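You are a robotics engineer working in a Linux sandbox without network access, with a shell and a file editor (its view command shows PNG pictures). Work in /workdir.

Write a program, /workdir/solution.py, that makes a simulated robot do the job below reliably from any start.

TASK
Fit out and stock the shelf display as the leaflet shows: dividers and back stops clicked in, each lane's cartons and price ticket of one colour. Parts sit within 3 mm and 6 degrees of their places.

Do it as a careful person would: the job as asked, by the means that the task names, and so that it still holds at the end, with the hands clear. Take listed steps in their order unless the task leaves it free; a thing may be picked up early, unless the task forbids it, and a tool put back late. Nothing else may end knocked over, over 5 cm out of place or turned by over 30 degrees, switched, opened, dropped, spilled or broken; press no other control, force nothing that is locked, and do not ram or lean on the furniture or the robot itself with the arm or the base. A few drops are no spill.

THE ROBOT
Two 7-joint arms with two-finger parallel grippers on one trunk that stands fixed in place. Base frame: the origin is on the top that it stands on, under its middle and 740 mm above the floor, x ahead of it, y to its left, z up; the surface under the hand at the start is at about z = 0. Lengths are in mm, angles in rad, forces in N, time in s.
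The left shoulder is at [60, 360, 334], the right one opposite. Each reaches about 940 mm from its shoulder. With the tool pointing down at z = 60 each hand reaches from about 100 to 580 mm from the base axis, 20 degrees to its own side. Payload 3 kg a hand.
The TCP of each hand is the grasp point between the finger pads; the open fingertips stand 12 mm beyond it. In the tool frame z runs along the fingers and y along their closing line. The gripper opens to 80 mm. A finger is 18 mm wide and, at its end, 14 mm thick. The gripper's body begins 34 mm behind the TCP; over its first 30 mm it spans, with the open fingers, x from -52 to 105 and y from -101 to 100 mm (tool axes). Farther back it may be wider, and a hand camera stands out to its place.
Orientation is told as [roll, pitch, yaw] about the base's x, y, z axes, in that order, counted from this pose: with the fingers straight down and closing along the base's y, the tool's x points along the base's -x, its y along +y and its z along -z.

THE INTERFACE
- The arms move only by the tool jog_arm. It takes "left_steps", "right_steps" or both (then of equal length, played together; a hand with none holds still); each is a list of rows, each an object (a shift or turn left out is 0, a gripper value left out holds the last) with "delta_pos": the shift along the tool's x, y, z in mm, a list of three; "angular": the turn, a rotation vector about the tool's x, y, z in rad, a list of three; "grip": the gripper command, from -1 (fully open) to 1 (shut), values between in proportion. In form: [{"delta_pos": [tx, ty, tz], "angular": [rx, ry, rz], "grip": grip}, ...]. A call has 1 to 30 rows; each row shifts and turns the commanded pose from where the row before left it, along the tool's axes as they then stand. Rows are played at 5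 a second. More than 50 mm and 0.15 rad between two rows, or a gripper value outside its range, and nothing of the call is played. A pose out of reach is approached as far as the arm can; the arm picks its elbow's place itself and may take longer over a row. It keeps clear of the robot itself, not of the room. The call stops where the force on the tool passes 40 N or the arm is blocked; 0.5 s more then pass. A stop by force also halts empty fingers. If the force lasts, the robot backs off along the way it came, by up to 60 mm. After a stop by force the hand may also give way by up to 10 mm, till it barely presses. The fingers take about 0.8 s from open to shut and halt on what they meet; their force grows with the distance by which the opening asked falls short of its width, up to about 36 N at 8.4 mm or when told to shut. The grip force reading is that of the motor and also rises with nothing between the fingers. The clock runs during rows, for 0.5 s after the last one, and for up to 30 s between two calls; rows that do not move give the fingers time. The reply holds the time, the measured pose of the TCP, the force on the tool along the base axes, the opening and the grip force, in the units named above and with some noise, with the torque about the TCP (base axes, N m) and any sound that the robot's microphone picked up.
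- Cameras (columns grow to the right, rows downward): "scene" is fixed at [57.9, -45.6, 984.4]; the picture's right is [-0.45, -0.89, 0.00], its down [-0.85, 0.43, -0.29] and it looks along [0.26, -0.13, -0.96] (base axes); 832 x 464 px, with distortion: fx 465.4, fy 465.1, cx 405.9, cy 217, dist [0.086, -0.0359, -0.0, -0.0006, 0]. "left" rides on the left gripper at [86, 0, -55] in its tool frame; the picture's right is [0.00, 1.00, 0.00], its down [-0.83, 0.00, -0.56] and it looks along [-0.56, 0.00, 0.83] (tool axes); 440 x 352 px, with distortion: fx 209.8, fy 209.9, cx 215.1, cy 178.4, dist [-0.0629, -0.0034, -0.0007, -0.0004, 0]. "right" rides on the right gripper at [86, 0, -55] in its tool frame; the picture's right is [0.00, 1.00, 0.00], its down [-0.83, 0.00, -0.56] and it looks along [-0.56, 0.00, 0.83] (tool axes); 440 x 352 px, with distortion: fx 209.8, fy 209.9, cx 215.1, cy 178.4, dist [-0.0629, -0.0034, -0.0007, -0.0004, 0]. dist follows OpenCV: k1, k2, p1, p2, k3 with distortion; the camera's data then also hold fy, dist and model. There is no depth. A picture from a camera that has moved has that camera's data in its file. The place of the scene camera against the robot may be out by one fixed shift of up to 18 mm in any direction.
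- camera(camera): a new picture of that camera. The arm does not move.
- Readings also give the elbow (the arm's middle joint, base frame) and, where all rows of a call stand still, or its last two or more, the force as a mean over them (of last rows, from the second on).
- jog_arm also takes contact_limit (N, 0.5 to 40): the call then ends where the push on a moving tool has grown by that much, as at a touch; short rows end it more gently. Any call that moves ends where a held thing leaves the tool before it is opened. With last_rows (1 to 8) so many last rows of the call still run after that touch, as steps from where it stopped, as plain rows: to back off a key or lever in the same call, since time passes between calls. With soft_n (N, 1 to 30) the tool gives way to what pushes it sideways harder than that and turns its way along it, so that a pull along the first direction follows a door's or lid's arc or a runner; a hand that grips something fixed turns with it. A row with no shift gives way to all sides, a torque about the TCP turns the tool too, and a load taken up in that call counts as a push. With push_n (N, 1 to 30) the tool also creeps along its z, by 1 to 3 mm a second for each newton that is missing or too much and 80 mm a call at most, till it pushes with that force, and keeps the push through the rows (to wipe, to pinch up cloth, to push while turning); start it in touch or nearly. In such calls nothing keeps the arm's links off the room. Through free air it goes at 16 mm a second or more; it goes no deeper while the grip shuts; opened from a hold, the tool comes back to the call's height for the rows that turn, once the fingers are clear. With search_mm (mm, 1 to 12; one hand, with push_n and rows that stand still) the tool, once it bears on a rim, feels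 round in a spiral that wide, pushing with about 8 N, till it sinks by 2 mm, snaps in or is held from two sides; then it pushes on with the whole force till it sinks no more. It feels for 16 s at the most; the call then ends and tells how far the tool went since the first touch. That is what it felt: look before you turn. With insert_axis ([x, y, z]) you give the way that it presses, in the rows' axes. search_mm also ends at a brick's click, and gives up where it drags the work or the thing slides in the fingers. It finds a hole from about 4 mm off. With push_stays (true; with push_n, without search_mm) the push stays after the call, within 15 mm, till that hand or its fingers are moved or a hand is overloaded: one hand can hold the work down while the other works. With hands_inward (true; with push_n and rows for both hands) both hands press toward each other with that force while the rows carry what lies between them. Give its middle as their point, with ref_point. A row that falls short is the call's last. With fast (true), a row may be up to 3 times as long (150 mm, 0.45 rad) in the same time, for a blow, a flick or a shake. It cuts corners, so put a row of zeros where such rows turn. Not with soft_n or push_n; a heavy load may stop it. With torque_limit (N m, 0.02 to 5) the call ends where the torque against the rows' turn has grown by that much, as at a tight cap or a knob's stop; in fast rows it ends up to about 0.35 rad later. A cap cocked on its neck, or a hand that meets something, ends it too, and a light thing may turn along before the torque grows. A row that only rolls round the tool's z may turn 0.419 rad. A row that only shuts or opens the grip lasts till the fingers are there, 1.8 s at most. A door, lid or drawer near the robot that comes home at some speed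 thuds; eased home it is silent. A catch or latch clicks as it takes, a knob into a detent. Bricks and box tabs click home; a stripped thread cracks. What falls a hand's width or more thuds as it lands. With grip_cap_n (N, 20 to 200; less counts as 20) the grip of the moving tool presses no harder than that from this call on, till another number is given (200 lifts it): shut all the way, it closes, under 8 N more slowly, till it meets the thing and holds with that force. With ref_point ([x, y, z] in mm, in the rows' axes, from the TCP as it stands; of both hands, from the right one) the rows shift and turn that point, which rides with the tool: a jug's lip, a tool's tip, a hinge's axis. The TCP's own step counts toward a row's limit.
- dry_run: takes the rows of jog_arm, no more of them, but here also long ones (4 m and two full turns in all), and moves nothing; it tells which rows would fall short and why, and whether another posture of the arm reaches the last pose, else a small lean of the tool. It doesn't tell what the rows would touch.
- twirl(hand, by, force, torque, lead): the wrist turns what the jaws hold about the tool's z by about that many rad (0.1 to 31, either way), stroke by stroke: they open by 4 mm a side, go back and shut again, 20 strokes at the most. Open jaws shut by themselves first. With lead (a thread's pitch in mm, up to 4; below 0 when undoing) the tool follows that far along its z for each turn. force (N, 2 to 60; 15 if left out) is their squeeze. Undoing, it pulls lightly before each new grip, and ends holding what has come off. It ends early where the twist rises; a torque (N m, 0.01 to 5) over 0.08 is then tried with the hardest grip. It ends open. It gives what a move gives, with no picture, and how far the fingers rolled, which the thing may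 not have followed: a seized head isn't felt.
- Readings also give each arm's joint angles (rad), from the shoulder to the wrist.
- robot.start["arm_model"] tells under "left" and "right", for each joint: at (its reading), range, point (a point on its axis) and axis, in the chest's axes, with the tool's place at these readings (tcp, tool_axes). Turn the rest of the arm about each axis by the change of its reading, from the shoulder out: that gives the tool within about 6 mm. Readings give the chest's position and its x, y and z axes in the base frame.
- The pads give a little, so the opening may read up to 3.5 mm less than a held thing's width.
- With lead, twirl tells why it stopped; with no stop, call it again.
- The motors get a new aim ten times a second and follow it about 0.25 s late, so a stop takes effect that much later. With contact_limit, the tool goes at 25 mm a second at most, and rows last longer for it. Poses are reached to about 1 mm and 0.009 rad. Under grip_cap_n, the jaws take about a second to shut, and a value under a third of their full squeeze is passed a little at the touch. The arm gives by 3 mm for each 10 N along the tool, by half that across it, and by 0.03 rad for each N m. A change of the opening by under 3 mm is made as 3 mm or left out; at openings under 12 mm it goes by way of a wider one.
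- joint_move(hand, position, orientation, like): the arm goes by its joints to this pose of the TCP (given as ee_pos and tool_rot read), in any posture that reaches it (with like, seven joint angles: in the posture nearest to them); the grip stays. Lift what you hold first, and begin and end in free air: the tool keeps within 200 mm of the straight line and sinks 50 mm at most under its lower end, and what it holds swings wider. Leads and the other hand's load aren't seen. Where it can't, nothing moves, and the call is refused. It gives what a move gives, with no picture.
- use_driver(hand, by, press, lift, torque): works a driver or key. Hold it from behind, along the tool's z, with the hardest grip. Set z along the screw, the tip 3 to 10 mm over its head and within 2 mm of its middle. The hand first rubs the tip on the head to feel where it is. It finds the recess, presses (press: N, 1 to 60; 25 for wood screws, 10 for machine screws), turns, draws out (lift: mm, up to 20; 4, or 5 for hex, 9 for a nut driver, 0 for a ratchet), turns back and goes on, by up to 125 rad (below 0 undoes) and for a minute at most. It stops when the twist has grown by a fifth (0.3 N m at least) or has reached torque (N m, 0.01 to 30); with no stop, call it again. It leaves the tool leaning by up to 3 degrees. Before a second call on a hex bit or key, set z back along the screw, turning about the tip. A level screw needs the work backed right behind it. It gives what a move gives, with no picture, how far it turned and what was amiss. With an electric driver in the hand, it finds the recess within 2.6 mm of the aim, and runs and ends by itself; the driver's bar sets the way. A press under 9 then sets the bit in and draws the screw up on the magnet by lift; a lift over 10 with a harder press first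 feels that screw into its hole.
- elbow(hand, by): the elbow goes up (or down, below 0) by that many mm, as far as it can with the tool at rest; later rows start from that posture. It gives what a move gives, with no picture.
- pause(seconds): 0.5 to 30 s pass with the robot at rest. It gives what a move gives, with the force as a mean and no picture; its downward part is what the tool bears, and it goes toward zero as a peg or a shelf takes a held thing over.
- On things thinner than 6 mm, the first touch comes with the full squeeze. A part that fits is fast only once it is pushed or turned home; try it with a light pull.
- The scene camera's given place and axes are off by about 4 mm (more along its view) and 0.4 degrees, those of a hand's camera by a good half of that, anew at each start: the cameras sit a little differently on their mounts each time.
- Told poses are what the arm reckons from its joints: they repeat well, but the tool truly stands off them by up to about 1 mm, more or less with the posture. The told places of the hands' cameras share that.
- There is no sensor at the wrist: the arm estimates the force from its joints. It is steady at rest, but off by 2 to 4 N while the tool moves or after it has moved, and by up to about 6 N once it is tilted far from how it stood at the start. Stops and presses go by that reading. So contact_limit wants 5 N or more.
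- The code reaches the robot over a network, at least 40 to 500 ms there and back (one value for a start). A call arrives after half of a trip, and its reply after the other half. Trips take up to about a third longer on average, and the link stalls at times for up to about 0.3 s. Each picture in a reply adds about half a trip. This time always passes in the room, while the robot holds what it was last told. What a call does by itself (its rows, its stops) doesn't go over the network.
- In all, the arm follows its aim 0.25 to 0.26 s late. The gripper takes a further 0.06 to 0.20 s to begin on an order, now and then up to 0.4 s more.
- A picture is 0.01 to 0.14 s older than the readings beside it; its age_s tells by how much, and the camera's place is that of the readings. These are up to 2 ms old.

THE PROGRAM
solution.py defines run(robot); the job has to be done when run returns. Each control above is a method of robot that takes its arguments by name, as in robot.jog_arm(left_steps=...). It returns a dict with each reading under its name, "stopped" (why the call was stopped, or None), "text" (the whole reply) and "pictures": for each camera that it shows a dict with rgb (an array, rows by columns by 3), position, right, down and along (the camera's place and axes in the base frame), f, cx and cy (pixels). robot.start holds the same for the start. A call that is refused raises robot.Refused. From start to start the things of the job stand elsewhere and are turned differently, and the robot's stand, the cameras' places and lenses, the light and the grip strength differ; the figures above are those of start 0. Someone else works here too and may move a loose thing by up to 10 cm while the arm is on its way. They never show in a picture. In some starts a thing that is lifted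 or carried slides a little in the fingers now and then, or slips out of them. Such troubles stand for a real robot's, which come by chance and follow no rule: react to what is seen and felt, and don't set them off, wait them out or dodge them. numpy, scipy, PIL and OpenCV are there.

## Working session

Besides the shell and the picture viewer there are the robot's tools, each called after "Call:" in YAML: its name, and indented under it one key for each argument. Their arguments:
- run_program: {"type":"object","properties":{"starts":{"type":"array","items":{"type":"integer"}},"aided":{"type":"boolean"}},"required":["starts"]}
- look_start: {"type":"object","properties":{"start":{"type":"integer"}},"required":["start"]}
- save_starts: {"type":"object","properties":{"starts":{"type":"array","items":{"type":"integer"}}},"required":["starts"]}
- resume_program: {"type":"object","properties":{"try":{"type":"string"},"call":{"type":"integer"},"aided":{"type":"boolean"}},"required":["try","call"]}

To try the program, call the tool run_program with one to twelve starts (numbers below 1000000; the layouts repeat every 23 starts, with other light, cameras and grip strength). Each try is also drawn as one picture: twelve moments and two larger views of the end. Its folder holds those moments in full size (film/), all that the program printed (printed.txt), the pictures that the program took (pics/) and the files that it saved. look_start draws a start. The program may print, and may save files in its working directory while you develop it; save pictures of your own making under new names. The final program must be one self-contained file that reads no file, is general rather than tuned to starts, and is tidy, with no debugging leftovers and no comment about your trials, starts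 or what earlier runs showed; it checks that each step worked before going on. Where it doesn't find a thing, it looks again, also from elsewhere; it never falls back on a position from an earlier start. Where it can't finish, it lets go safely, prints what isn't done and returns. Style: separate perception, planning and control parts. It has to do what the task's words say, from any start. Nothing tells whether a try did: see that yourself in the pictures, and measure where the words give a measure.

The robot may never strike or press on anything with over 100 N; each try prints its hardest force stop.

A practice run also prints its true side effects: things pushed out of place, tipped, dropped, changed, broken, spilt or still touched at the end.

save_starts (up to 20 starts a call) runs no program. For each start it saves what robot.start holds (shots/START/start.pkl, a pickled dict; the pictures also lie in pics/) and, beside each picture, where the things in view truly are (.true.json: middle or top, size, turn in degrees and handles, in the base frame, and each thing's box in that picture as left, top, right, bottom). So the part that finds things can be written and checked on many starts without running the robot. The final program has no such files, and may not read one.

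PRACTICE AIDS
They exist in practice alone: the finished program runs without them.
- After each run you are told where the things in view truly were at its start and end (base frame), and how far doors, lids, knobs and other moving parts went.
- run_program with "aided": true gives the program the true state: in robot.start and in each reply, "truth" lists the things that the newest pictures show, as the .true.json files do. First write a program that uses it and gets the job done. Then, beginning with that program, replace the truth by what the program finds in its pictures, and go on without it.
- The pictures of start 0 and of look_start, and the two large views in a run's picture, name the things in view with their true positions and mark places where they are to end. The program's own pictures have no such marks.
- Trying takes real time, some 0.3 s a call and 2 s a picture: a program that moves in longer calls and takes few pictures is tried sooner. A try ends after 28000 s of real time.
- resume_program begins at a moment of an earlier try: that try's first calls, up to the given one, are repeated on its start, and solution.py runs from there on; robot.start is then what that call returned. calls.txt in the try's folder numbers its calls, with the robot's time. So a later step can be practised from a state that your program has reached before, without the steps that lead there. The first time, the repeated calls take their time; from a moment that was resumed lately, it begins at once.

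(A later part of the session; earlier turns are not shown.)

View /tmp/v0.png

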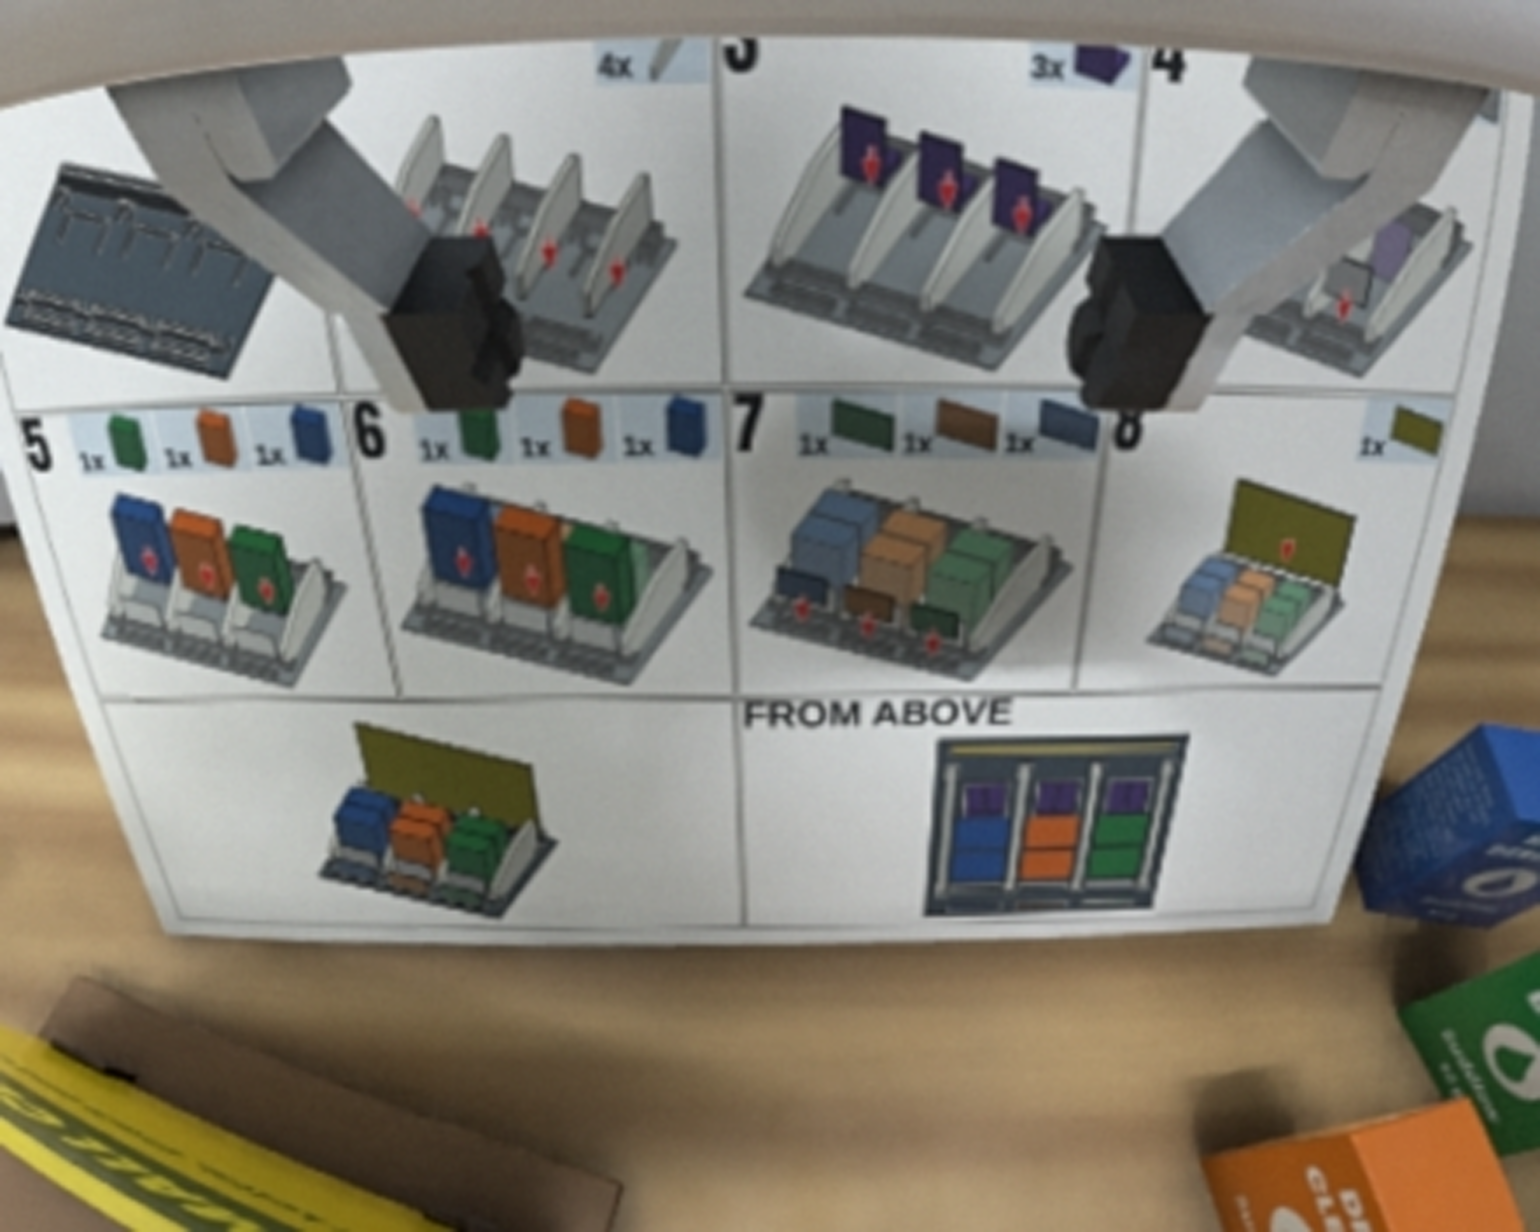

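View /tmp/v.png

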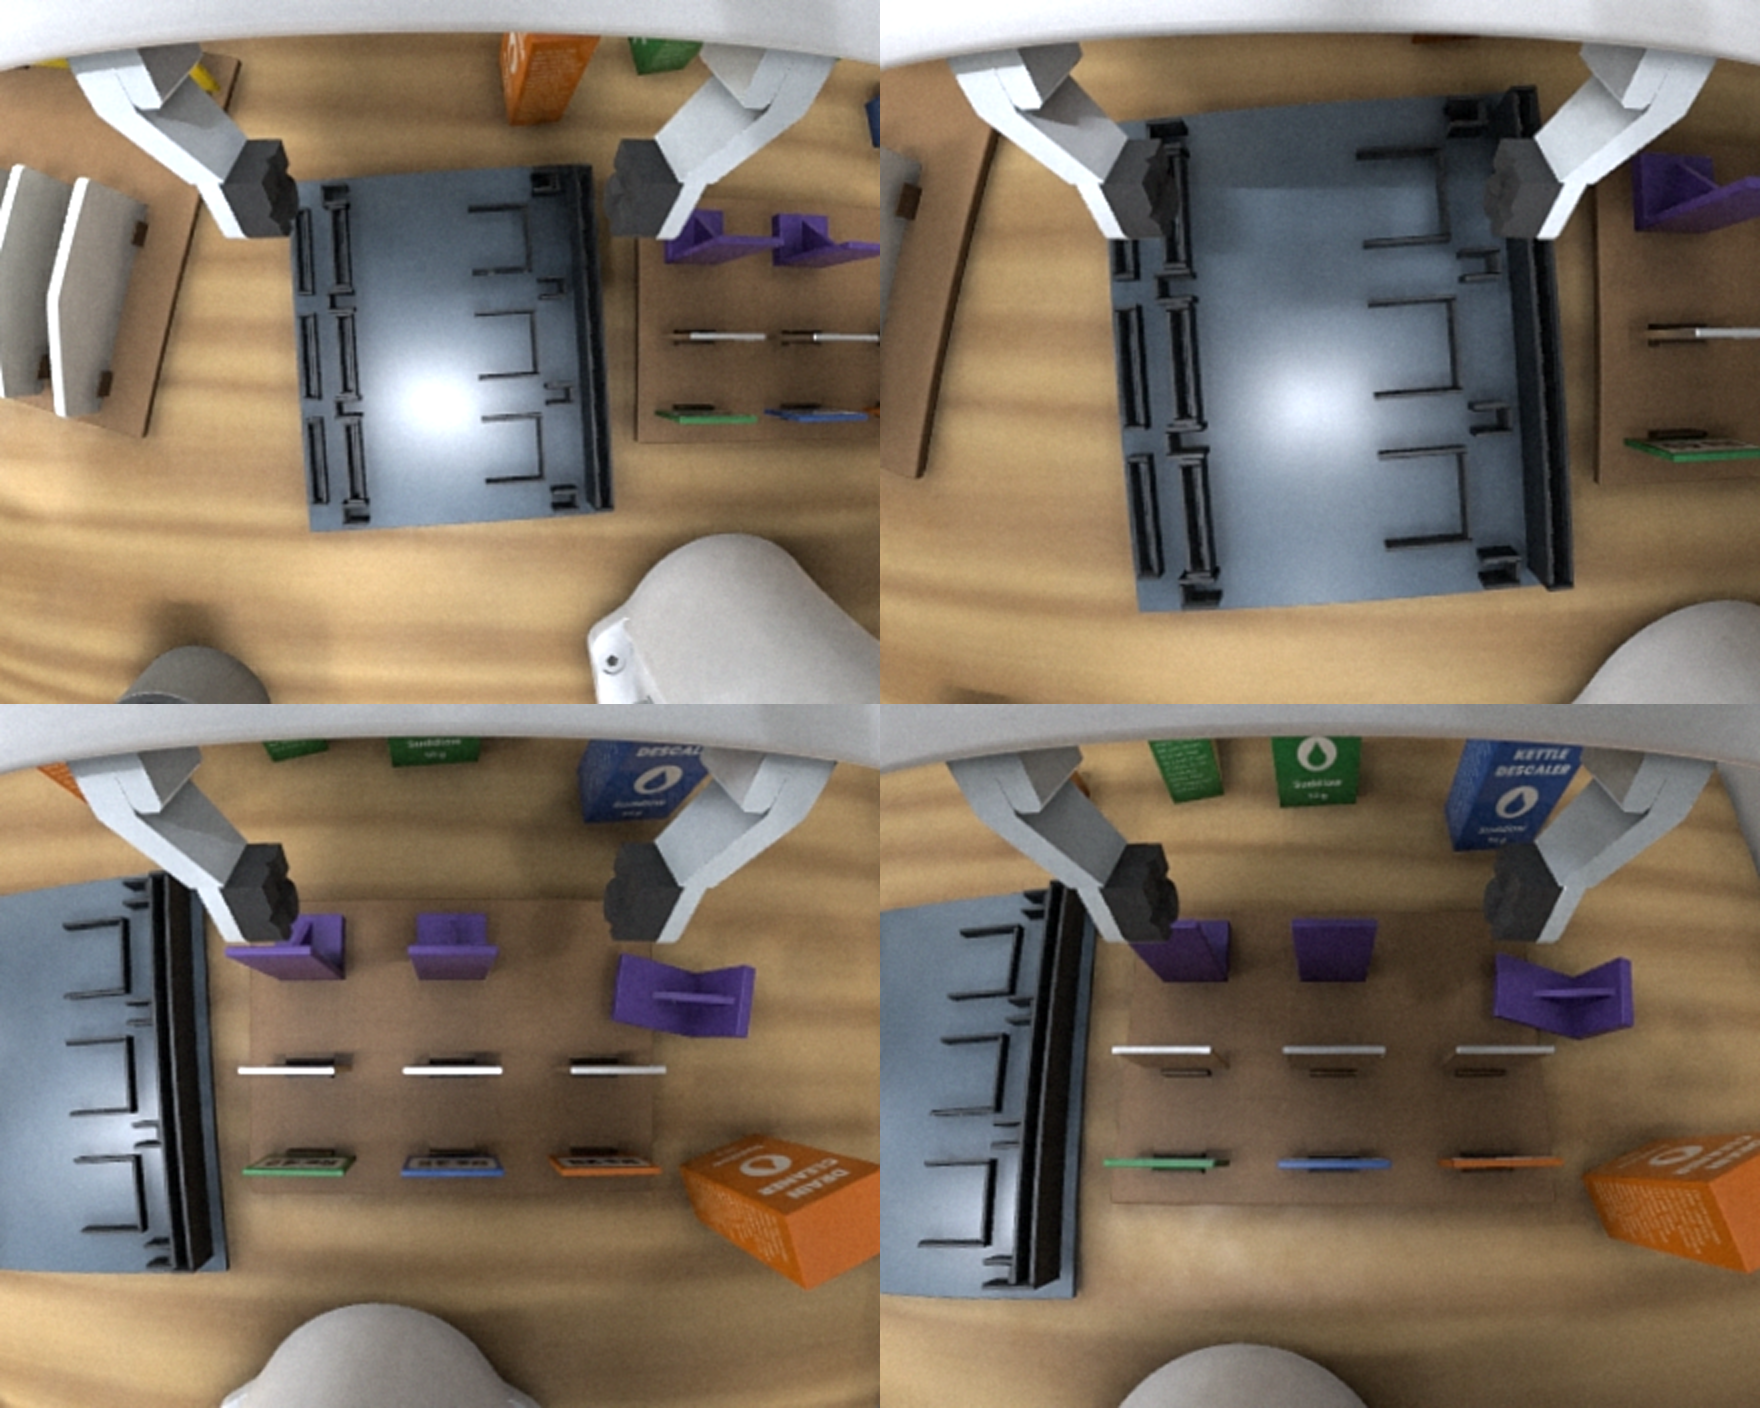

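View /workdir/runs/005_start0/film.png

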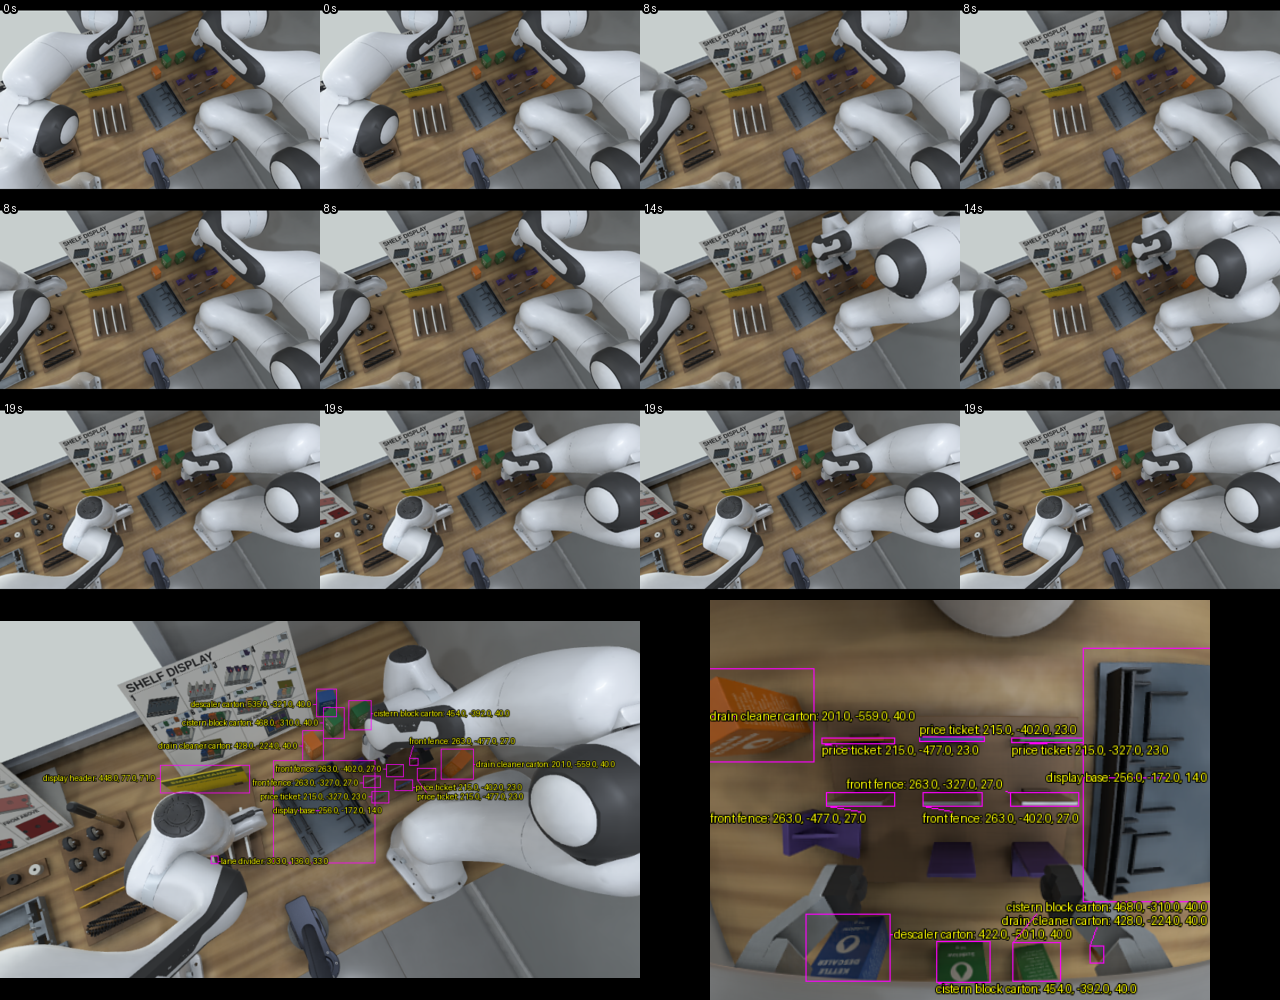

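```bash
cd /workdir; python3 -c "
import cv2,glob
for f in sorted(glob.glob('runs/005_start0/film/*'))[-2:]+['runs/005_start0/film.png']: print(f,cv2.imread(f).shape)"; ls -la --time-style=full-iso runs/005_start0 runs/004_start0 | head -30
```

```text
runs/005_start0/film/10_19s.png (400, 640, 3)
runs/005_start0/film/11_19s.png (400, 640, 3)
runs/005_start0/film.png (1000, 1280, 3)
runs/004_start0:
total 1352
drwxr-xr-x 4 agent agent   4096 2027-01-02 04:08:50.866213310 +0000 .
drwxr-xr-x 5 agent agent   4096 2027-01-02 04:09:10.758214149 +0000 ..
-rw-r--r-- 1 agent agent     47 1970-01-01 00:00:00.000000000 +0000 calls.txt
drwxr-xr-x 2 agent agent   4096 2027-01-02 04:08:50.858213309 +0000 film
-rw-r--r-- 1 agent agent 881026 1970-01-01 00:00:00.000000000 +0000 film.png
drwxr-xr-x 2 agent agent   4096 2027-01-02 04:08:46.822911541 +0000 pics
-rw-r--r-- 1 agent agent   2130 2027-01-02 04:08:46.831572837 +0000 printed.txt
-rw-r--r-- 1 agent agent 467447 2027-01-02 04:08:46.831572837 +0000 shots.pkl
-rw-r--r-- 1 agent agent   2897 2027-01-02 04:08:43.590514499 +0000 solution.py

runs/005_start0:
total 5392
drwxr-xr-x 4 agent agent    4096 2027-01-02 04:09:28.898214914 +0000 .
drwxr-xr-x 5 agent agent    4096 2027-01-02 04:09:10.758214149 +0000 ..
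-rw-r--r-- 1 agent agent     284 1970-01-01 00:00:00.000000000 +0000 calls.txt
drwxr-xr-x 2 agent agent    4096 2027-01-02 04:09:28.894214914 +0000 film
-rw-r--r-- 1 agent agent 1044395 1970-01-01 00:00:00.000000000 +0000 film.png
drwxr-xr-x 2 agent agent    4096 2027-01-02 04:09:24.853211542 +0000 pics
-rw-r--r-- 1 agent agent    1375 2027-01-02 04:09:24.858214744 +0000 printed.txt
-rw-r--r-- 1 agent agent 4447849 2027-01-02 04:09:24.861386658 +0000 shots.pkl
-rw-r--r-- 1 agent agent    2827 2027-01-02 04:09:10.769055889 +0000 solution.py
```

```bash
cd /workdir; cat > dev/k0.py <<'E'
import pickle,numpy as np
from scipy.spatial.transform import Rotation as Rot
np.set_printoptions(precision=3,suppress=True,linewidth=150)
for s in (0,4,7):
  d=pickle.load(open(f'shots/{s}/start.pkl','rb'))
  for h in ('left','right'):
    m=d['arm_model'][h]; P=np.array(m['point']);A=np.array(m['axis']);q=np.array(m['at']);tcp=np.array(m['tcp']);T=np.array(m['tool_axes']).T
    A/=np.linalg.norm(A,axis=1)[:,None]
    for i in range(7):
        R=Rot.from_rotvec(-q[i]*A[i]).as_matrix()
        P[i+1:]=(P[i+1:]-P[i])@R.T+P[i]; A[i+1:]=A[i+1:]@R.T; tcp=R@(tcp-P[i])+P[i]; T=R@T
    print(s,h,d['chest position'],d['chest axes'][0],m['range'][0]); print(np.hstack([P,A]).round(2).tolist(),tcp,T.T.round(3).tolist())
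E
python3 dev/k0.py
```

```text
0 left [-0.0, -0.0, 333.9] [1.0, 0.0004, 0.0] [-2.86234, 2.86234]
[[60.0, 360.0, 0.0, 0.0, 0.0, -1.0], [60.0, 360.0, 0.0, 0.0, 1.0, 0.0], [60.01, 359.98, 316.03, -0.0, 0.0, -1.0], [142.48, 360.02, 316.07, 0.0, 1.0, -0.0], [60.01, 360.01, 700.04, 0.0, -0.0, -1.0], [60.01, 360.01, 700.04, -0.0, 1.0, -0.0], [-28.0, 359.96, 807.04, -0.0, -0.0, -1.0]] [-28.028 359.988 907.037] [[1.0, 0.0, -0.0], [-0.0, 1.0, -0.0], [0.0, 0.0, 1.0]]
0 right [-0.0, -0.0, 333.9] [1.0, 0.0004, 0.0] [-2.86234, 2.86234]
[[60.0, -360.0, 0.0, 0.0, 0.0, 1.0], [60.0, -360.0, 0.0, -0.0, 1.0, 0.0], [60.02, -359.98, 316.0, 0.0, -0.0, 1.0], [142.54, -359.95, 316.05, -0.0, 1.0, -0.0], [60.07, -359.92, 700.06, -0.0, 0.0, 1.0], [60.07, -359.92, 700.06, -0.0, 1.0, -0.0], [-27.97, -359.98, 807.08, 0.0, 0.0, 1.0]] [ -27.923 -359.93   907.08 ] [[1.0, 0.0, -0.0], [-0.0, 1.0, -0.0], [0.0, 0.0, 1.0]]
4 left [-0.1, 0.1, 333.8] [1.0, 0.0004, 0.0] [-2.86234, 2.86234]
[[60.0, 360.0, 0.0, 0.0, 0.0, -1.0], [60.0, 360.0, 0.0, 0.0, 1.0, 0.0], [60.0, 360.04, 316.05, -0.0, 0.0, -1.0], [142.48, 360.01, 315.99, 0.0, 1.0, 0.0], [59.98, 360.01, 699.97, -0.0, 0.0, -1.0], [59.98, 360.01, 699.97, 0.0, 1.0, 0.0], [-28.05, 359.98, 806.98, -0.0, 0.0, -1.0]] [-28.06  360.002 906.981] [[1.0, -0.0, -0.0], [0.0, 1.0, 0.0], [0.0, -0.0, 1.0]]
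4 right [-0.1, 0.1, 333.8] [1.0, 0.0004, 0.0] [-2.86234, 2.86234]
[[60.0, -360.0, 0.0, 0.0, 0.0, 1.0], [60.0, -360.0, 0.0, 0.0, 1.0, 0.0], [59.97, -359.96, 316.0, -0.0, 0.0, 1.0], [142.47, -360.06, 316.05, 0.0, 1.0, 0.0], [59.94, -359.98, 700.05, -0.0, -0.0, 1.0], [59.94, -359.98, 700.05, 0.0, 1.0, -0.0], [-28.1, -359.97, 807.11, 0.0, 0.0, 1.0]] [ -28.073 -359.909  907.111] [[1.0, -0.0, -0.0], [0.0, 1.0, -0.0], [0.0, 0.0, 1.0]]
7 left [0.1, 0.0, 333.9] [1.0, 0.0004, 0.0] [-2.86234, 2.86234]
[[60.0, 360.0, 0.0, 0.0, 0.0, -1.0], [60.0, 360.0, 0.0, -0.0, 1.0, 0.0], [59.97, 360.01, 316.06, 0.0, 0.0, -1.0], [142.49, 360.05, 316.0, 0.0, 1.0, -0.0], [59.97, 360.01, 699.93, 0.0, -0.0, -1.0], [59.97, 360.01, 699.93, 0.0, 1.0, -0.0], [-28.07, 360.01, 806.88, -0.0, -0.0, -1.0]] [-28.07  360.045 906.883] [[1.0, -0.0, -0.0], [0.0, 1.0, -0.0], [0.0, 0.0, 1.0]]
7 right [0.1, 0.0, 333.9] [1.0, 0.0004, 0.0] [-2.86234, 2.86234]
[[60.0, -360.0, 0.0, 0.0, 0.0, 1.0], [60.0, -360.0, 0.0, 0.0, 1.0, 0.0], [59.97, -360.0, 316.01, -0.0, 0.0, 1.0], [142.51, -359.99, 315.98, 0.0, 1.0, 0.0], [59.96, -360.05, 699.92, -0.0, -0.0, 1.0], [59.96, -360.05, 699.92, 0.0, 1.0, 0.0], [-28.07, -359.97, 806.92, -0.0, -0.0, 1.0]] [ -28.095 -359.966  906.916] [[1.0, -0.0, 0.0], [0.0, 1.0, 0.0], [-0.0, -0.0, 1.0]]
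```

```bash
cd /workdir; cat > dev/kin.py <<'E'
import numpy as np
SHOULDER={'left':np.array([60.,360,334]),'right':np.array([60.,-360,334])}
MIRROR={'left':np.array([-1.,1,-1,1,-1,1,-1]),'right':np.ones(7)}
def Rz(a):
    a=np.asarray(a,float);c,s=np.cos(a),np.sin(a);R=np.zeros(a.shape+(3,3));R[...,0,0]=c;R[...,0,1]=-s;R[...,1,0]=s;R[...,1,1]=c;R[...,2,2]=1;return R
def Ry(a):
    a=np.asarray(a,float);c,s=np.cos(a),np.sin(a);R=np.zeros(a.shape+(3,3));R[...,0,0]=c;R[...,0,2]=s;R[...,2,0]=-s;R[...,2,2]=c;R[...,1,1]=1;return R
def fk(h,q):
    q=np.asarray(q,float)*MIRROR[h];S=SHOULDER[h]
    R2=Rz(q[...,0])@Ry(q[...,1]);R3=R2@Rz(q[...,2]);E=S+R3@[82.5,0,316];R4=R3@Ry(q[...,3]);W=E+R4@[-82.5,0,384]
    R5=R4@Rz(q[...,4]);R6=R5@Ry(q[...,5]);R7=R6@Rz(q[...,6]);T=W+R6@[-88,0,207]
    return dict(R3=R3,E=E,R4=R4,W=W,R5=R5,R6=R6,R=R7,p=T)
LO=np.array([-2.862,-1.728,-2.862,0.105,-2.862,-0.576,-3.648]);HI=np.array([2.862,1.728,2.862,3.037,2.862,3.124,2.077])
def wrap(a): return (a+np.pi)%(2*np.pi)-np.pi
def ik(h,p,R,n=120,lo=LO,hi=HI):
    q7=np.linspace(lo[6],hi[6],n); m=MIRROR[h]
    R6=R@Rz(-q7*m[6]); W=p-SHOULDER[h]-R6@[-88,0,207]; d2=(W**2).sum(1)
    a,b=np.hypot(82.5,316),np.hypot(82.5,384)
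    c=(d2-a*a-b*b)/(2*a*b); ok=np.abs(c)<1
    q4=np.arccos(np.clip(c,-1,1))+np.arctan2(82.5,316)+np.arctan2(82.5,384)
    s4=-(np.array([-82.5,0,384])+Ry(-q4)@[82.5,0,316]); s6=-np.einsum('nji,nj->ni',R6,W)
    r=np.hypot(s6[:,0],s6[:,2]); ok&=np.abs(s4[:,2])<r; out=[]
    for sg in (1,-1):
        q6=-np.arctan2(s6[:,0],s6[:,2])+sg*np.arccos(np.clip(s4[:,2]/r,-1,1)); q6=wrap(q6-1.27)+1.27
        v=np.einsum('nij,nj->ni',Ry(q6),s6); q5=wrap(np.arctan2(s4[:,1],s4[:,0])-np.arctan2(v[:,1],v[:,0]))
        R3=R6@Ry(-q6)@Rz(-q5)@Ry(-q4)
        for s2 in (1,-1):
            q2=s2*np.arccos(np.clip(R3[:,2,2],-1,1)); q1=np.arctan2(s2*R3[:,1,2],s2*R3[:,0,2]); q3=np.arctan2(s2*R3[:,2,1],-s2*R3[:,2,0])
            q=np.stack([q1,q2,q3,q4,q5,q6,q7*m[6]],1)*m
            out.append(q[ok&((q>=lo)&(q<=hi)).all(1)])
    return np.vstack(out)
E
python3 - <<'E'
import sys;sys.path.insert(0,'/workdir/dev')
from kin import *;from probe_lib import *
for s in (0,4,7):
  d=pickle.load(open(f'/workdir/shots/{s}/start.pkl','rb'))
  for h in ('left','right'):
    f=fk(h,d[h+'_joint angles']);print(f['p'].round(1),d[h+'_ee_pos'],rpy(f['R']).round(3),f['E'].round(1),d[h+'_elbow'],d['arm_model'][h]['range'][6])
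    Q=ik(h,f['p'],f['R']);g=fk(h,Q);print(len(Q),np.abs(g['p']-f['p']).max(),np.abs(g['R']-f['R']).max())
E
cat dev/kin.py dev/probe_lib.py > solution.py; cat >> solution.py <<'E'
def view(b,h,target,dist,yaw,tilt,tag):
    R=Rz(yaw)@Ry(0.597-tilt)@R0
    p=np.array(target,float)-dist*(R@CAM_A)-R@CAM_P
    Q=ik(h,p,R,lo=LO+.08,hi=HI-.08)
    if not len(Q): print('no ik',tag,yaw,tilt); return
    f=fk(h,Q); cost=np.abs(Q[:,2])+.5*np.abs(Q[:,4])-f['E'][:,2]/200+2*(np.abs(Q[:,0])>1.7)
    q=Q[np.argmin(cost)]
    p0,Ra=b.pose(h)
    if p0[2]<200: b.go(h,[p0[0],p0[1],200])
    try: b.last=b.r.joint_move(hand=h,position=[p[0],p[1],max(p[2],200)],orientation=rpy(R).tolist(),like=q.tolist())
    except b.r.Refused as e: print('refused',tag,yaw,tilt,e); return
    b.go(h,p,R); b.shot(h,tag)
def run(robot):
    b=Rob(robot)
    try:
        b.go('right',[450,-500,350])
        p0,Ra=b.pose('left')
        r=robot.dry_run(left_steps=[{'delta_pos':[0,-100,0]},{'delta_pos':[-600,0,0]}]); print(r)
        B=np.array([305,-40,5.])
        for yaw in (0,-np.pi/2,np.pi/2,np.pi):
            view(b,'left',B,190,yaw,0.,'base')
        for yaw in (0,-np.pi/2,np.pi/2,np.pi,-.8,.8):
            view(b,'left',B,200,yaw,0.7,'base')
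        for dx,dy in ((-70,65),(-70,0),(-70,-65),(65,-65),(65,0),(65,65)):
            view(b,'left',B+[dx,dy,0],140,0,0.,'basec')
        for dx,dy,yaw in ((-70,50,0),(-70,50,-np.pi/2),(-70,50,-.8),(60,50,0),(60,50,-np.pi/2),(60,-50,.8)):
            view(b,'left',B+[dx,dy,0],140,yaw,0.7,'basec')
        K=np.array([228,240,20.])
        for yaw,t in ((0,0),(np.pi/2,0.8),(-np.pi/2,0.8)):
            view(b,'right',K,220,yaw,t,'rack')
    finally:
        b.save()
E
```

```text
[ 611.  -107.   249.2] [611.0, -107.0, 249.5] [-0.     0.001  0.002] [255.5 202.1 542.6] [255.0, 202.0, 543.1] [-3.64774, 2.07694]
36 5.542233338928781e-13 5.226938673552617e-16
[ 344.4 -436.6  342.3] [344.8, -436.7, 342.9] [0.001 0.003 0.001] [-119.  -326.9  605.2] [-118.8, -326.9, 605.1] [-3.64774, 2.07694]
76 2.8421709430404007e-13 5.004677228193088e-16
[610.3 -52.8 255.2] [610.1, -52.6, 254.8] [0.    0.    0.001] [242.3 231.5 572.5] [242.1, 231.2, 573.0] [-3.64774, 2.07694]
39 4.547473508864641e-13 4.56774375268143e-16
[  69.5 -779.7  250.7] [69.5, -780.0, 251.4] [0.    0.    0.001] [  61.1 -355.5  660.6] [60.7, -354.9, 661.1] [-3.64774, 2.07694]
63 2.8421709430404007e-13 7.700003828992052e-16
[552.3 -93.3 323.4] [552.0, -93.1, 323.4] [ 0.001 -0.001 -0.001] [207.3 233.5 596.6] [207.1, 234.2, 597.0] [-3.64774, 2.07694]
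40 3.410605131648481e-13 4.51461784622964e-16
[ 352.7 -427.4  273.2] [352.6, -427.0, 272.7] [-0.001 -0.     0.001] [-104.4 -405.4  612.5] [-104.1, -405.9, 612.9] [-3.64774, 2.07694]
71 3.410605131648481e-13 5.400411021150298e-16
```

Call:
run_program:
  starts: [22]
  aided: true

```text
start 22: the program ran to its end; ended at 120 s after 92 calls; force stops 1, the hardest at 205 N; side effects: none; picture: runs/006_start22/film.png
truly, at the start (base frame, mm): display base middle [305.0, -40.0, 14.0], turned -90.0 degrees; front fence middle [217.0, -211.0, 27.0], turned -90.0 degrees; price ticket middle [169.0, -286.0, 23.0], turned -90.0 degrees; descaler carton middle [560.0, -306.0, 40.0], turned -90.0 degrees; descaler carton middle [369.0, -204.0, 40.0], turned -78.0 degrees; front fence middle [217.0, -286.0, 27.0], turned -90.0 degrees; price ticket middle [168.0, -361.0, 23.0], turned -90.0 degrees; drain cleaner carton middle [161.0, 7.0, 40.0], turned 122.0 degrees; drain cleaner carton middle [470.0, -411.0, 40.0], turned 166.0 degrees; front fence middle [216.0, -361.0, 27.0], turned -90.0 degrees; price ticket middle [169.0, -211.0, 23.0], turned -90.0 degrees; cistern block carton middle [400.0, -342.0, 40.0], turned -110.0 degrees; cistern block carton middle [492.0, -236.0, 40.0], turned -93.0 degrees; display header middle [384.0, 254.0, 71.0], turned -85.0 degrees; lane divider middle [223.0, 309.0, 33.0], turned -85.0 degrees; lane divider middle [227.0, 263.0, 33.0], turned -85.0 degrees
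truly, at the end (base frame, mm): display base middle [305.0, -40.0, 14.0], turned -90.0 degrees; front fence middle [217.0, -211.0, 27.0], turned -90.0 degrees; price ticket middle [169.0, -286.0, 23.0], turned -90.0 degrees; descaler carton middle [560.0, -306.0, 40.0], turned -90.0 degrees; descaler carton middle [369.0, -204.0, 40.0], turned -78.0 degrees; front fence middle [217.0, -286.0, 27.0], turned -90.0 degrees; price ticket middle [168.0, -361.0, 23.0], turned -90.0 degrees; drain cleaner carton middle [160.0, 8.0, 40.0], turned 125.0 degrees; drain cleaner carton middle [470.0, -411.0, 40.0], turned 166.0 degrees; front fence middle [216.0, -361.0, 27.0], turned -90.0 degrees; price ticket middle [169.0, -211.0, 23.0], turned -90.0 degrees; cistern block carton middle [400.0, -342.0, 40.0], turned -110.0 degrees; cistern block carton middle [492.0, -236.0, 40.0], turned -93.0 degrees; display header middle [384.0, 254.0, 71.0], turned -85.0 degrees; lane divider middle [223.0, 309.0, 33.0], turned -85.0 degrees; lane divider middle [227.0, 263.0, 33.0], turned -85.0 degrees
66, 0.538]
left go [409.6 -40.5 200. ] err [-0.6 -0.2  0.9] [ 0.002 -0.     0.001] F [-0.1, 2.5, -2.2] t 83.0 q [0.482, 0.38, 0.264, 1.908, 0.305, 1.333, 0.606]
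left go [410.2  25.   51.2] err [-0.4  0.3 -0.9] [ 0.     0.005 -0.002] F [1.1, 3.2, -0.5] t 85.6 q [0.393, 0.574, 0.262, 2.066, 0.244, 1.025, 0.466]
left go [409.8  25.3 200. ] err [-0.8  0.3  0.3] [-0.    -0.005  0.002] F [-1.1, 1.5, -2.1] t 87.4 q [0.358, 0.269, 0.291, 2.068, 0.283, 1.312, 0.515]
left go [236.   10.   66.2] err [ 0.1  0.6 -0.1] [0.    0.001 0.   ] F [0.6, -0.2, 1.2] t 90.8 q [1.155, 0.185, -0.093, 2.745, -0.422, 0.176, 1.478]
left go [236.1  10.6 200. ] err [-0.7 -0.8  0.3] [-0.004 -0.001 -0.002] F [1.5, 1.2, -2.2] t 92.3 q [1.18, -0.262, -0.059, 2.758, -0.188, 0.606, 1.274]
STOP stopped in row 3 (left hand): the force on the tool passed its limit at 205 N (the readings are from after the stop); the commanded pose is now the measured one
left go [235.    9.   66.2] err [-0.3 -1.8 25.9] [ 0.002  0.005 -0.004] F [0.0, -0.6, 1.4] t 97.1 q [0.967, 0.093, 0.161, 2.791, 0.199, 0.173, -0.642]
left go [234.7   7.2 200. ] err [-0.8  1.1 -0.5] [-0.002 -0.005  0.001] F [-0.4, 0.2, -1.9] t 98.5 q [0.958, -0.276, 0.161, 2.787, 0.175, 0.541, -0.606]
left go [235.7   9.3  66.2] err [-0.5  0.1  0.3] [ 0.001  0.001 -0.001] F [-1.1, 1.1, 1.5] t 102.0 q [1.23, 0.188, -0.127, 2.787, -0.098, 0.072, 0.403]
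left go [235.2   9.4 200. ] err [-0.2  0.2  0.1] [-0.003 -0.003  0.   ] F [1.8, 0.3, -1.6] t 103.5 q [1.274, -0.283, -0.18, 2.794, -0.161, 0.532, 0.433]
left go [366.   10.   66.2] err [-0.2  0.3  0.8] [-0.001  0.    -0.   ] F [0.6, 1.3, 0.8] t 106.3 q [0.925, 0.304, -0.08, 2.541, -0.225, 0.236, 1.066]
left go [365.8  10.3 200. ] err [-0.2 -0.5 -0.6] [-0.    -0.002 -0.   ] F [1.5, -0.9, -2.4] t 107.7 q [0.895, -0.059, -0.03, 2.545, -0.143, 0.59, 0.981]
left go [365.    9.   66.2] err [ 0.2 -0.3  0.3] [-0.005 -0.003 -0.002] F [-0.5, -1.1, -0.5] t 112.2 q [0.881, 0.305, 0.002, 2.543, 0.305, 0.216, -0.988]
left go [365.2   8.7 200. ] err [-0.7 -0.5 -0.3] [-0.    -0.002  0.   ] F [-0.4, 1.1, -2.4] t 113.7 q [0.911, -0.063, -0.065, 2.555, 0.117, 0.569, -0.822]
left go [365.7 -89.3  66.2] err [-0.4 -0.1 -0.1] [0.001 0.001 0.004] F [0.3, 1.2, 1.7] t 119.4 q [1.243, 0.473, -0.241, 2.215, 0.021, 0.494, 1.812]
refused rack 0 0 it found no way there; nothing moved
refused rack 1.5707963267948966 0.8 it found no way there; nothing moved
refused rack -1.5707963267948966 0.8 it found no way there; nothing moved
```

```bash
cd /workdir; head -c 1500 runs/006_start22/printed.txt; grep -n "refused\|no ik" runs/006_start22/printed.txt; python3 -c "
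import pickle
S=pickle.load(open('runs/006_start22/shots.pkl','rb'))
for i,s in enumerate(S): print(i,s['tag'],s['position'],s['along'].round(2))"; python3 dev/view.py runs/006_start22/shots.pkl "[0,4,5,7]" 2 2 1.5
```

```text
right go [ 450. -500.  350.] err [ 2.1  8.4 -2.7] [-0.005  0.009  0.035] F [10.1, 21.9, -7.0] t 2.0 q [-0.178, -0.422, -0.131, 2.461, -0.068, 1.107, -0.302]
{'stopped': None, 'text': 'left hand would fall short: row 2 (row 2: the arm is stretched; short by 504.0 mm and 0.0 rad; no clear posture reaches the last pose from here)', 'left hand would fall short': 'row 2 (row 2: the arm is stretched; short by 504.0 mm and 0.0 rad; no clear posture reaches the last pose from here)', 'truth': [{'name': 'display base', 'centre': [305.0, -40.0, 14.0], 'size': [226.0, 196.0, 27.0], 'yaw': -90.0, 'tilt': 0, 'foot_top_z': [0.0, 27.0]}, {'name': 'front fence', 'centre': [217.0, -211.0, 27.0], 'size': [44.0, 3.0, 38.0], 'yaw': -90.0, 'tilt': 0, 'foot_top_z': [8.0, 46.0]}, {'name': 'price ticket', 'centre': [169.0, -286.0, 23.0], 'size': [48.0, 3.0, 30.0], 'yaw': -90.0, 'tilt': 0, 'foot_top_z': [8.0, 38.0]}, {'name': 'descaler carton', 'centre': [560.0, -306.0, 40.0], 'size': [50.0, 34.0, 80.0], 'yaw': -90.0, 'tilt': 0, 'foot_top_z': [0.0, 80.0]}, {'name': 'descaler carton', 'centre': [369.0, -204.0, 40.0], 'size': [50.0, 34.0, 80.0], 'yaw': -78.0, 'tilt': 0, 'foot_top_z': [0.0, 80.0]}, {'name': 'front fence', 'centre': [217.0, -286.0, 27.0], 'size': [44.0, 3.0, 38.0], 'yaw': -90.0, 'tilt': 0, 'foot_top_z': [8.0, 46.0]}, {'name': 'price ticket', 'centre': [168.0, -361.0, 23.0], 'size': [48.0, 3.0, 30.0], 'yaw': -90.0, 'tilt': 0, 'foot_top_z': [8.0, 38.0]}, {'name': 'drain cleaner carton', 'c47:refused rack 0 0 it found no way there; nothing moved
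48:refused rack 1.5707963267948966 0.8 it found no way there; nothing moved
49:refused rack -1.5707963267948966 0.8 it found no way there; nothing moved
0 base [305.  -40.6 192.6] [-0.  0. -1.]
1 base [304.9 -39.2 192. ] [-0.    0.01 -1.  ]
2 base [304.8 -40.6 192.7] [-0.  0. -1.]
3 base [305.2 -39.8 192.7] [ 0.    0.01 -1.  ]
4 base [177.  -40.9 156.2] [ 0.65  0.   -0.76]
5 base [305.3  88.  155.9] [-0.   -0.64 -0.77]
6 base [ 305.6 -168.5  156.1] [-0.    0.64 -0.76]
7 base [432.1 -40.1 157. ] [-0.64  0.   -0.77]
8 base [215.1  51.8 156.4] [ 0.45 -0.46 -0.76]
9 base [ 215.3 -131.5  156. ] [ 0.45  0.46 -0.76]
10 basec [234.8  25.3 142.7] [-0. -0. -1.]
11 basec [234.3 -40.5 142.9] [ 0.  0. -1.]
12 basec [ 234.8 -105.   143.6] [-0.  0. -1.]
13 basec [ 369.4 -106.2  143.1] [ 0.  0. -1.]
14 basec [368.7 -40.6 142.5] [-0.  0. -1.]
15 basec [369.2  25.4 142.4] [-0.  0. -1.]
16 basec [145.7  10.4 110.5] [ 0.64 -0.   -0.76]
17 basec [234.8  97.5 136.4] [-0.01 -0.64 -0.77]
18 basec [172.4  73.5 110.6] [ 0.45 -0.46 -0.77]
19 basec [275.4  10.1 110.4] [ 0.64 -0.   -0.76]
20 basec [364.7  99.3 109.7] [ 0.   -0.65 -0.76]
21 basec [ 303.2 -154.6  110. ] [ 0.45  0.47 -0.76]
```

View /tmp/v.png

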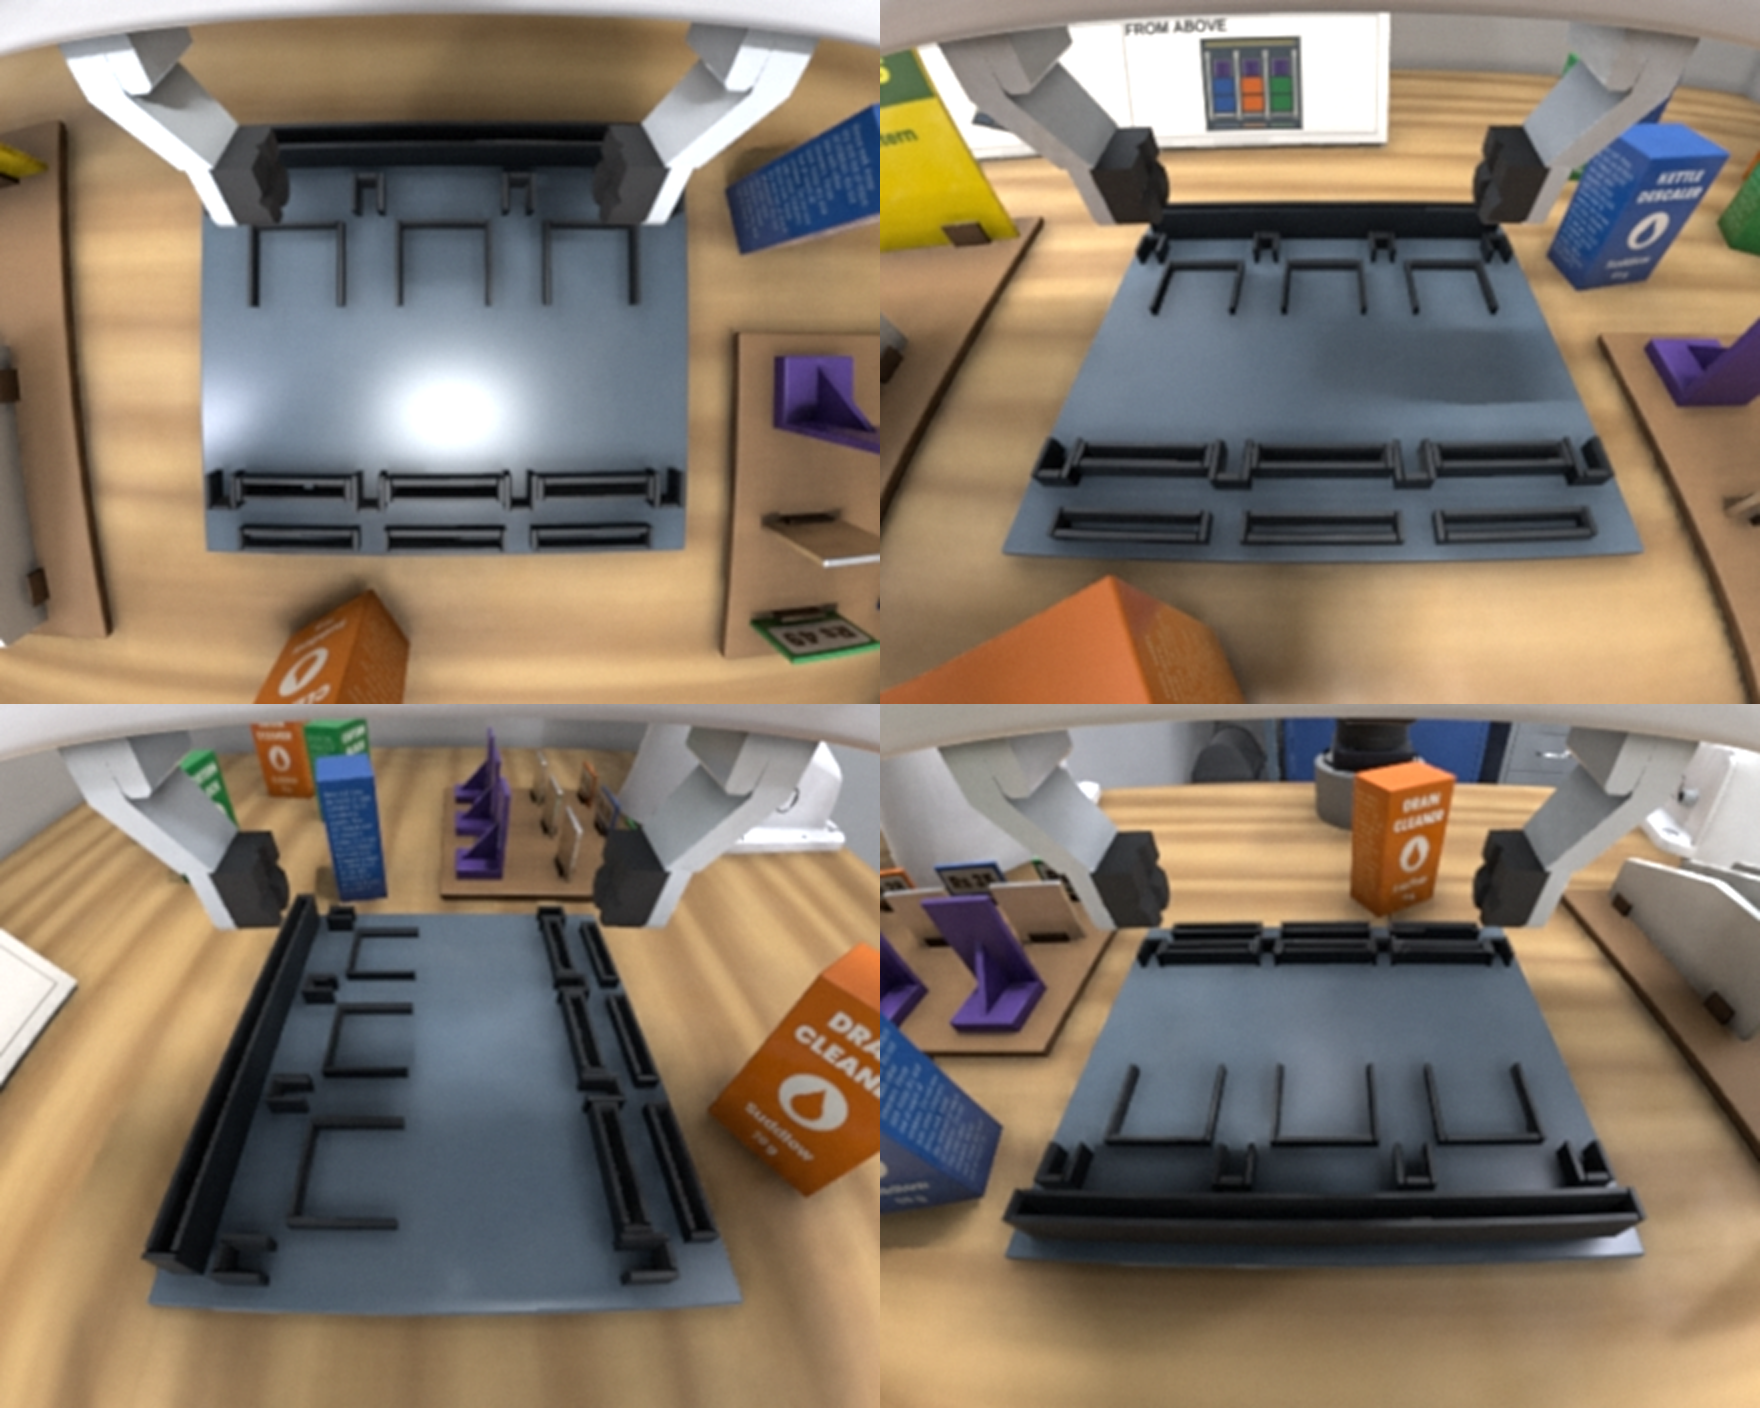

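```bash
cd /workdir; python3 - <<'E'
import pickle,numpy as np,cv2
S=pickle.load(open('runs/006_start22/shots.pkl','rb'))
o=[]
for i in (16,18,19,20):
    im=S[i]['rgb'][::-1,::-1].astype(float)/255
    im=(np.clip(im*2.2,0,1)**0.7*255).astype(np.uint8)
    im=im[100:290,90:360]
    o.append(cv2.resize(im,None,fx=3.4,fy=3.4,interpolation=cv2.INTER_CUBIC))
cv2.imwrite('/tmp/v.png',np.vstack([np.hstack(o[:2]),np.hstack(o[2:])])[:,:,::-1])
E
```

```text
(no output)
```

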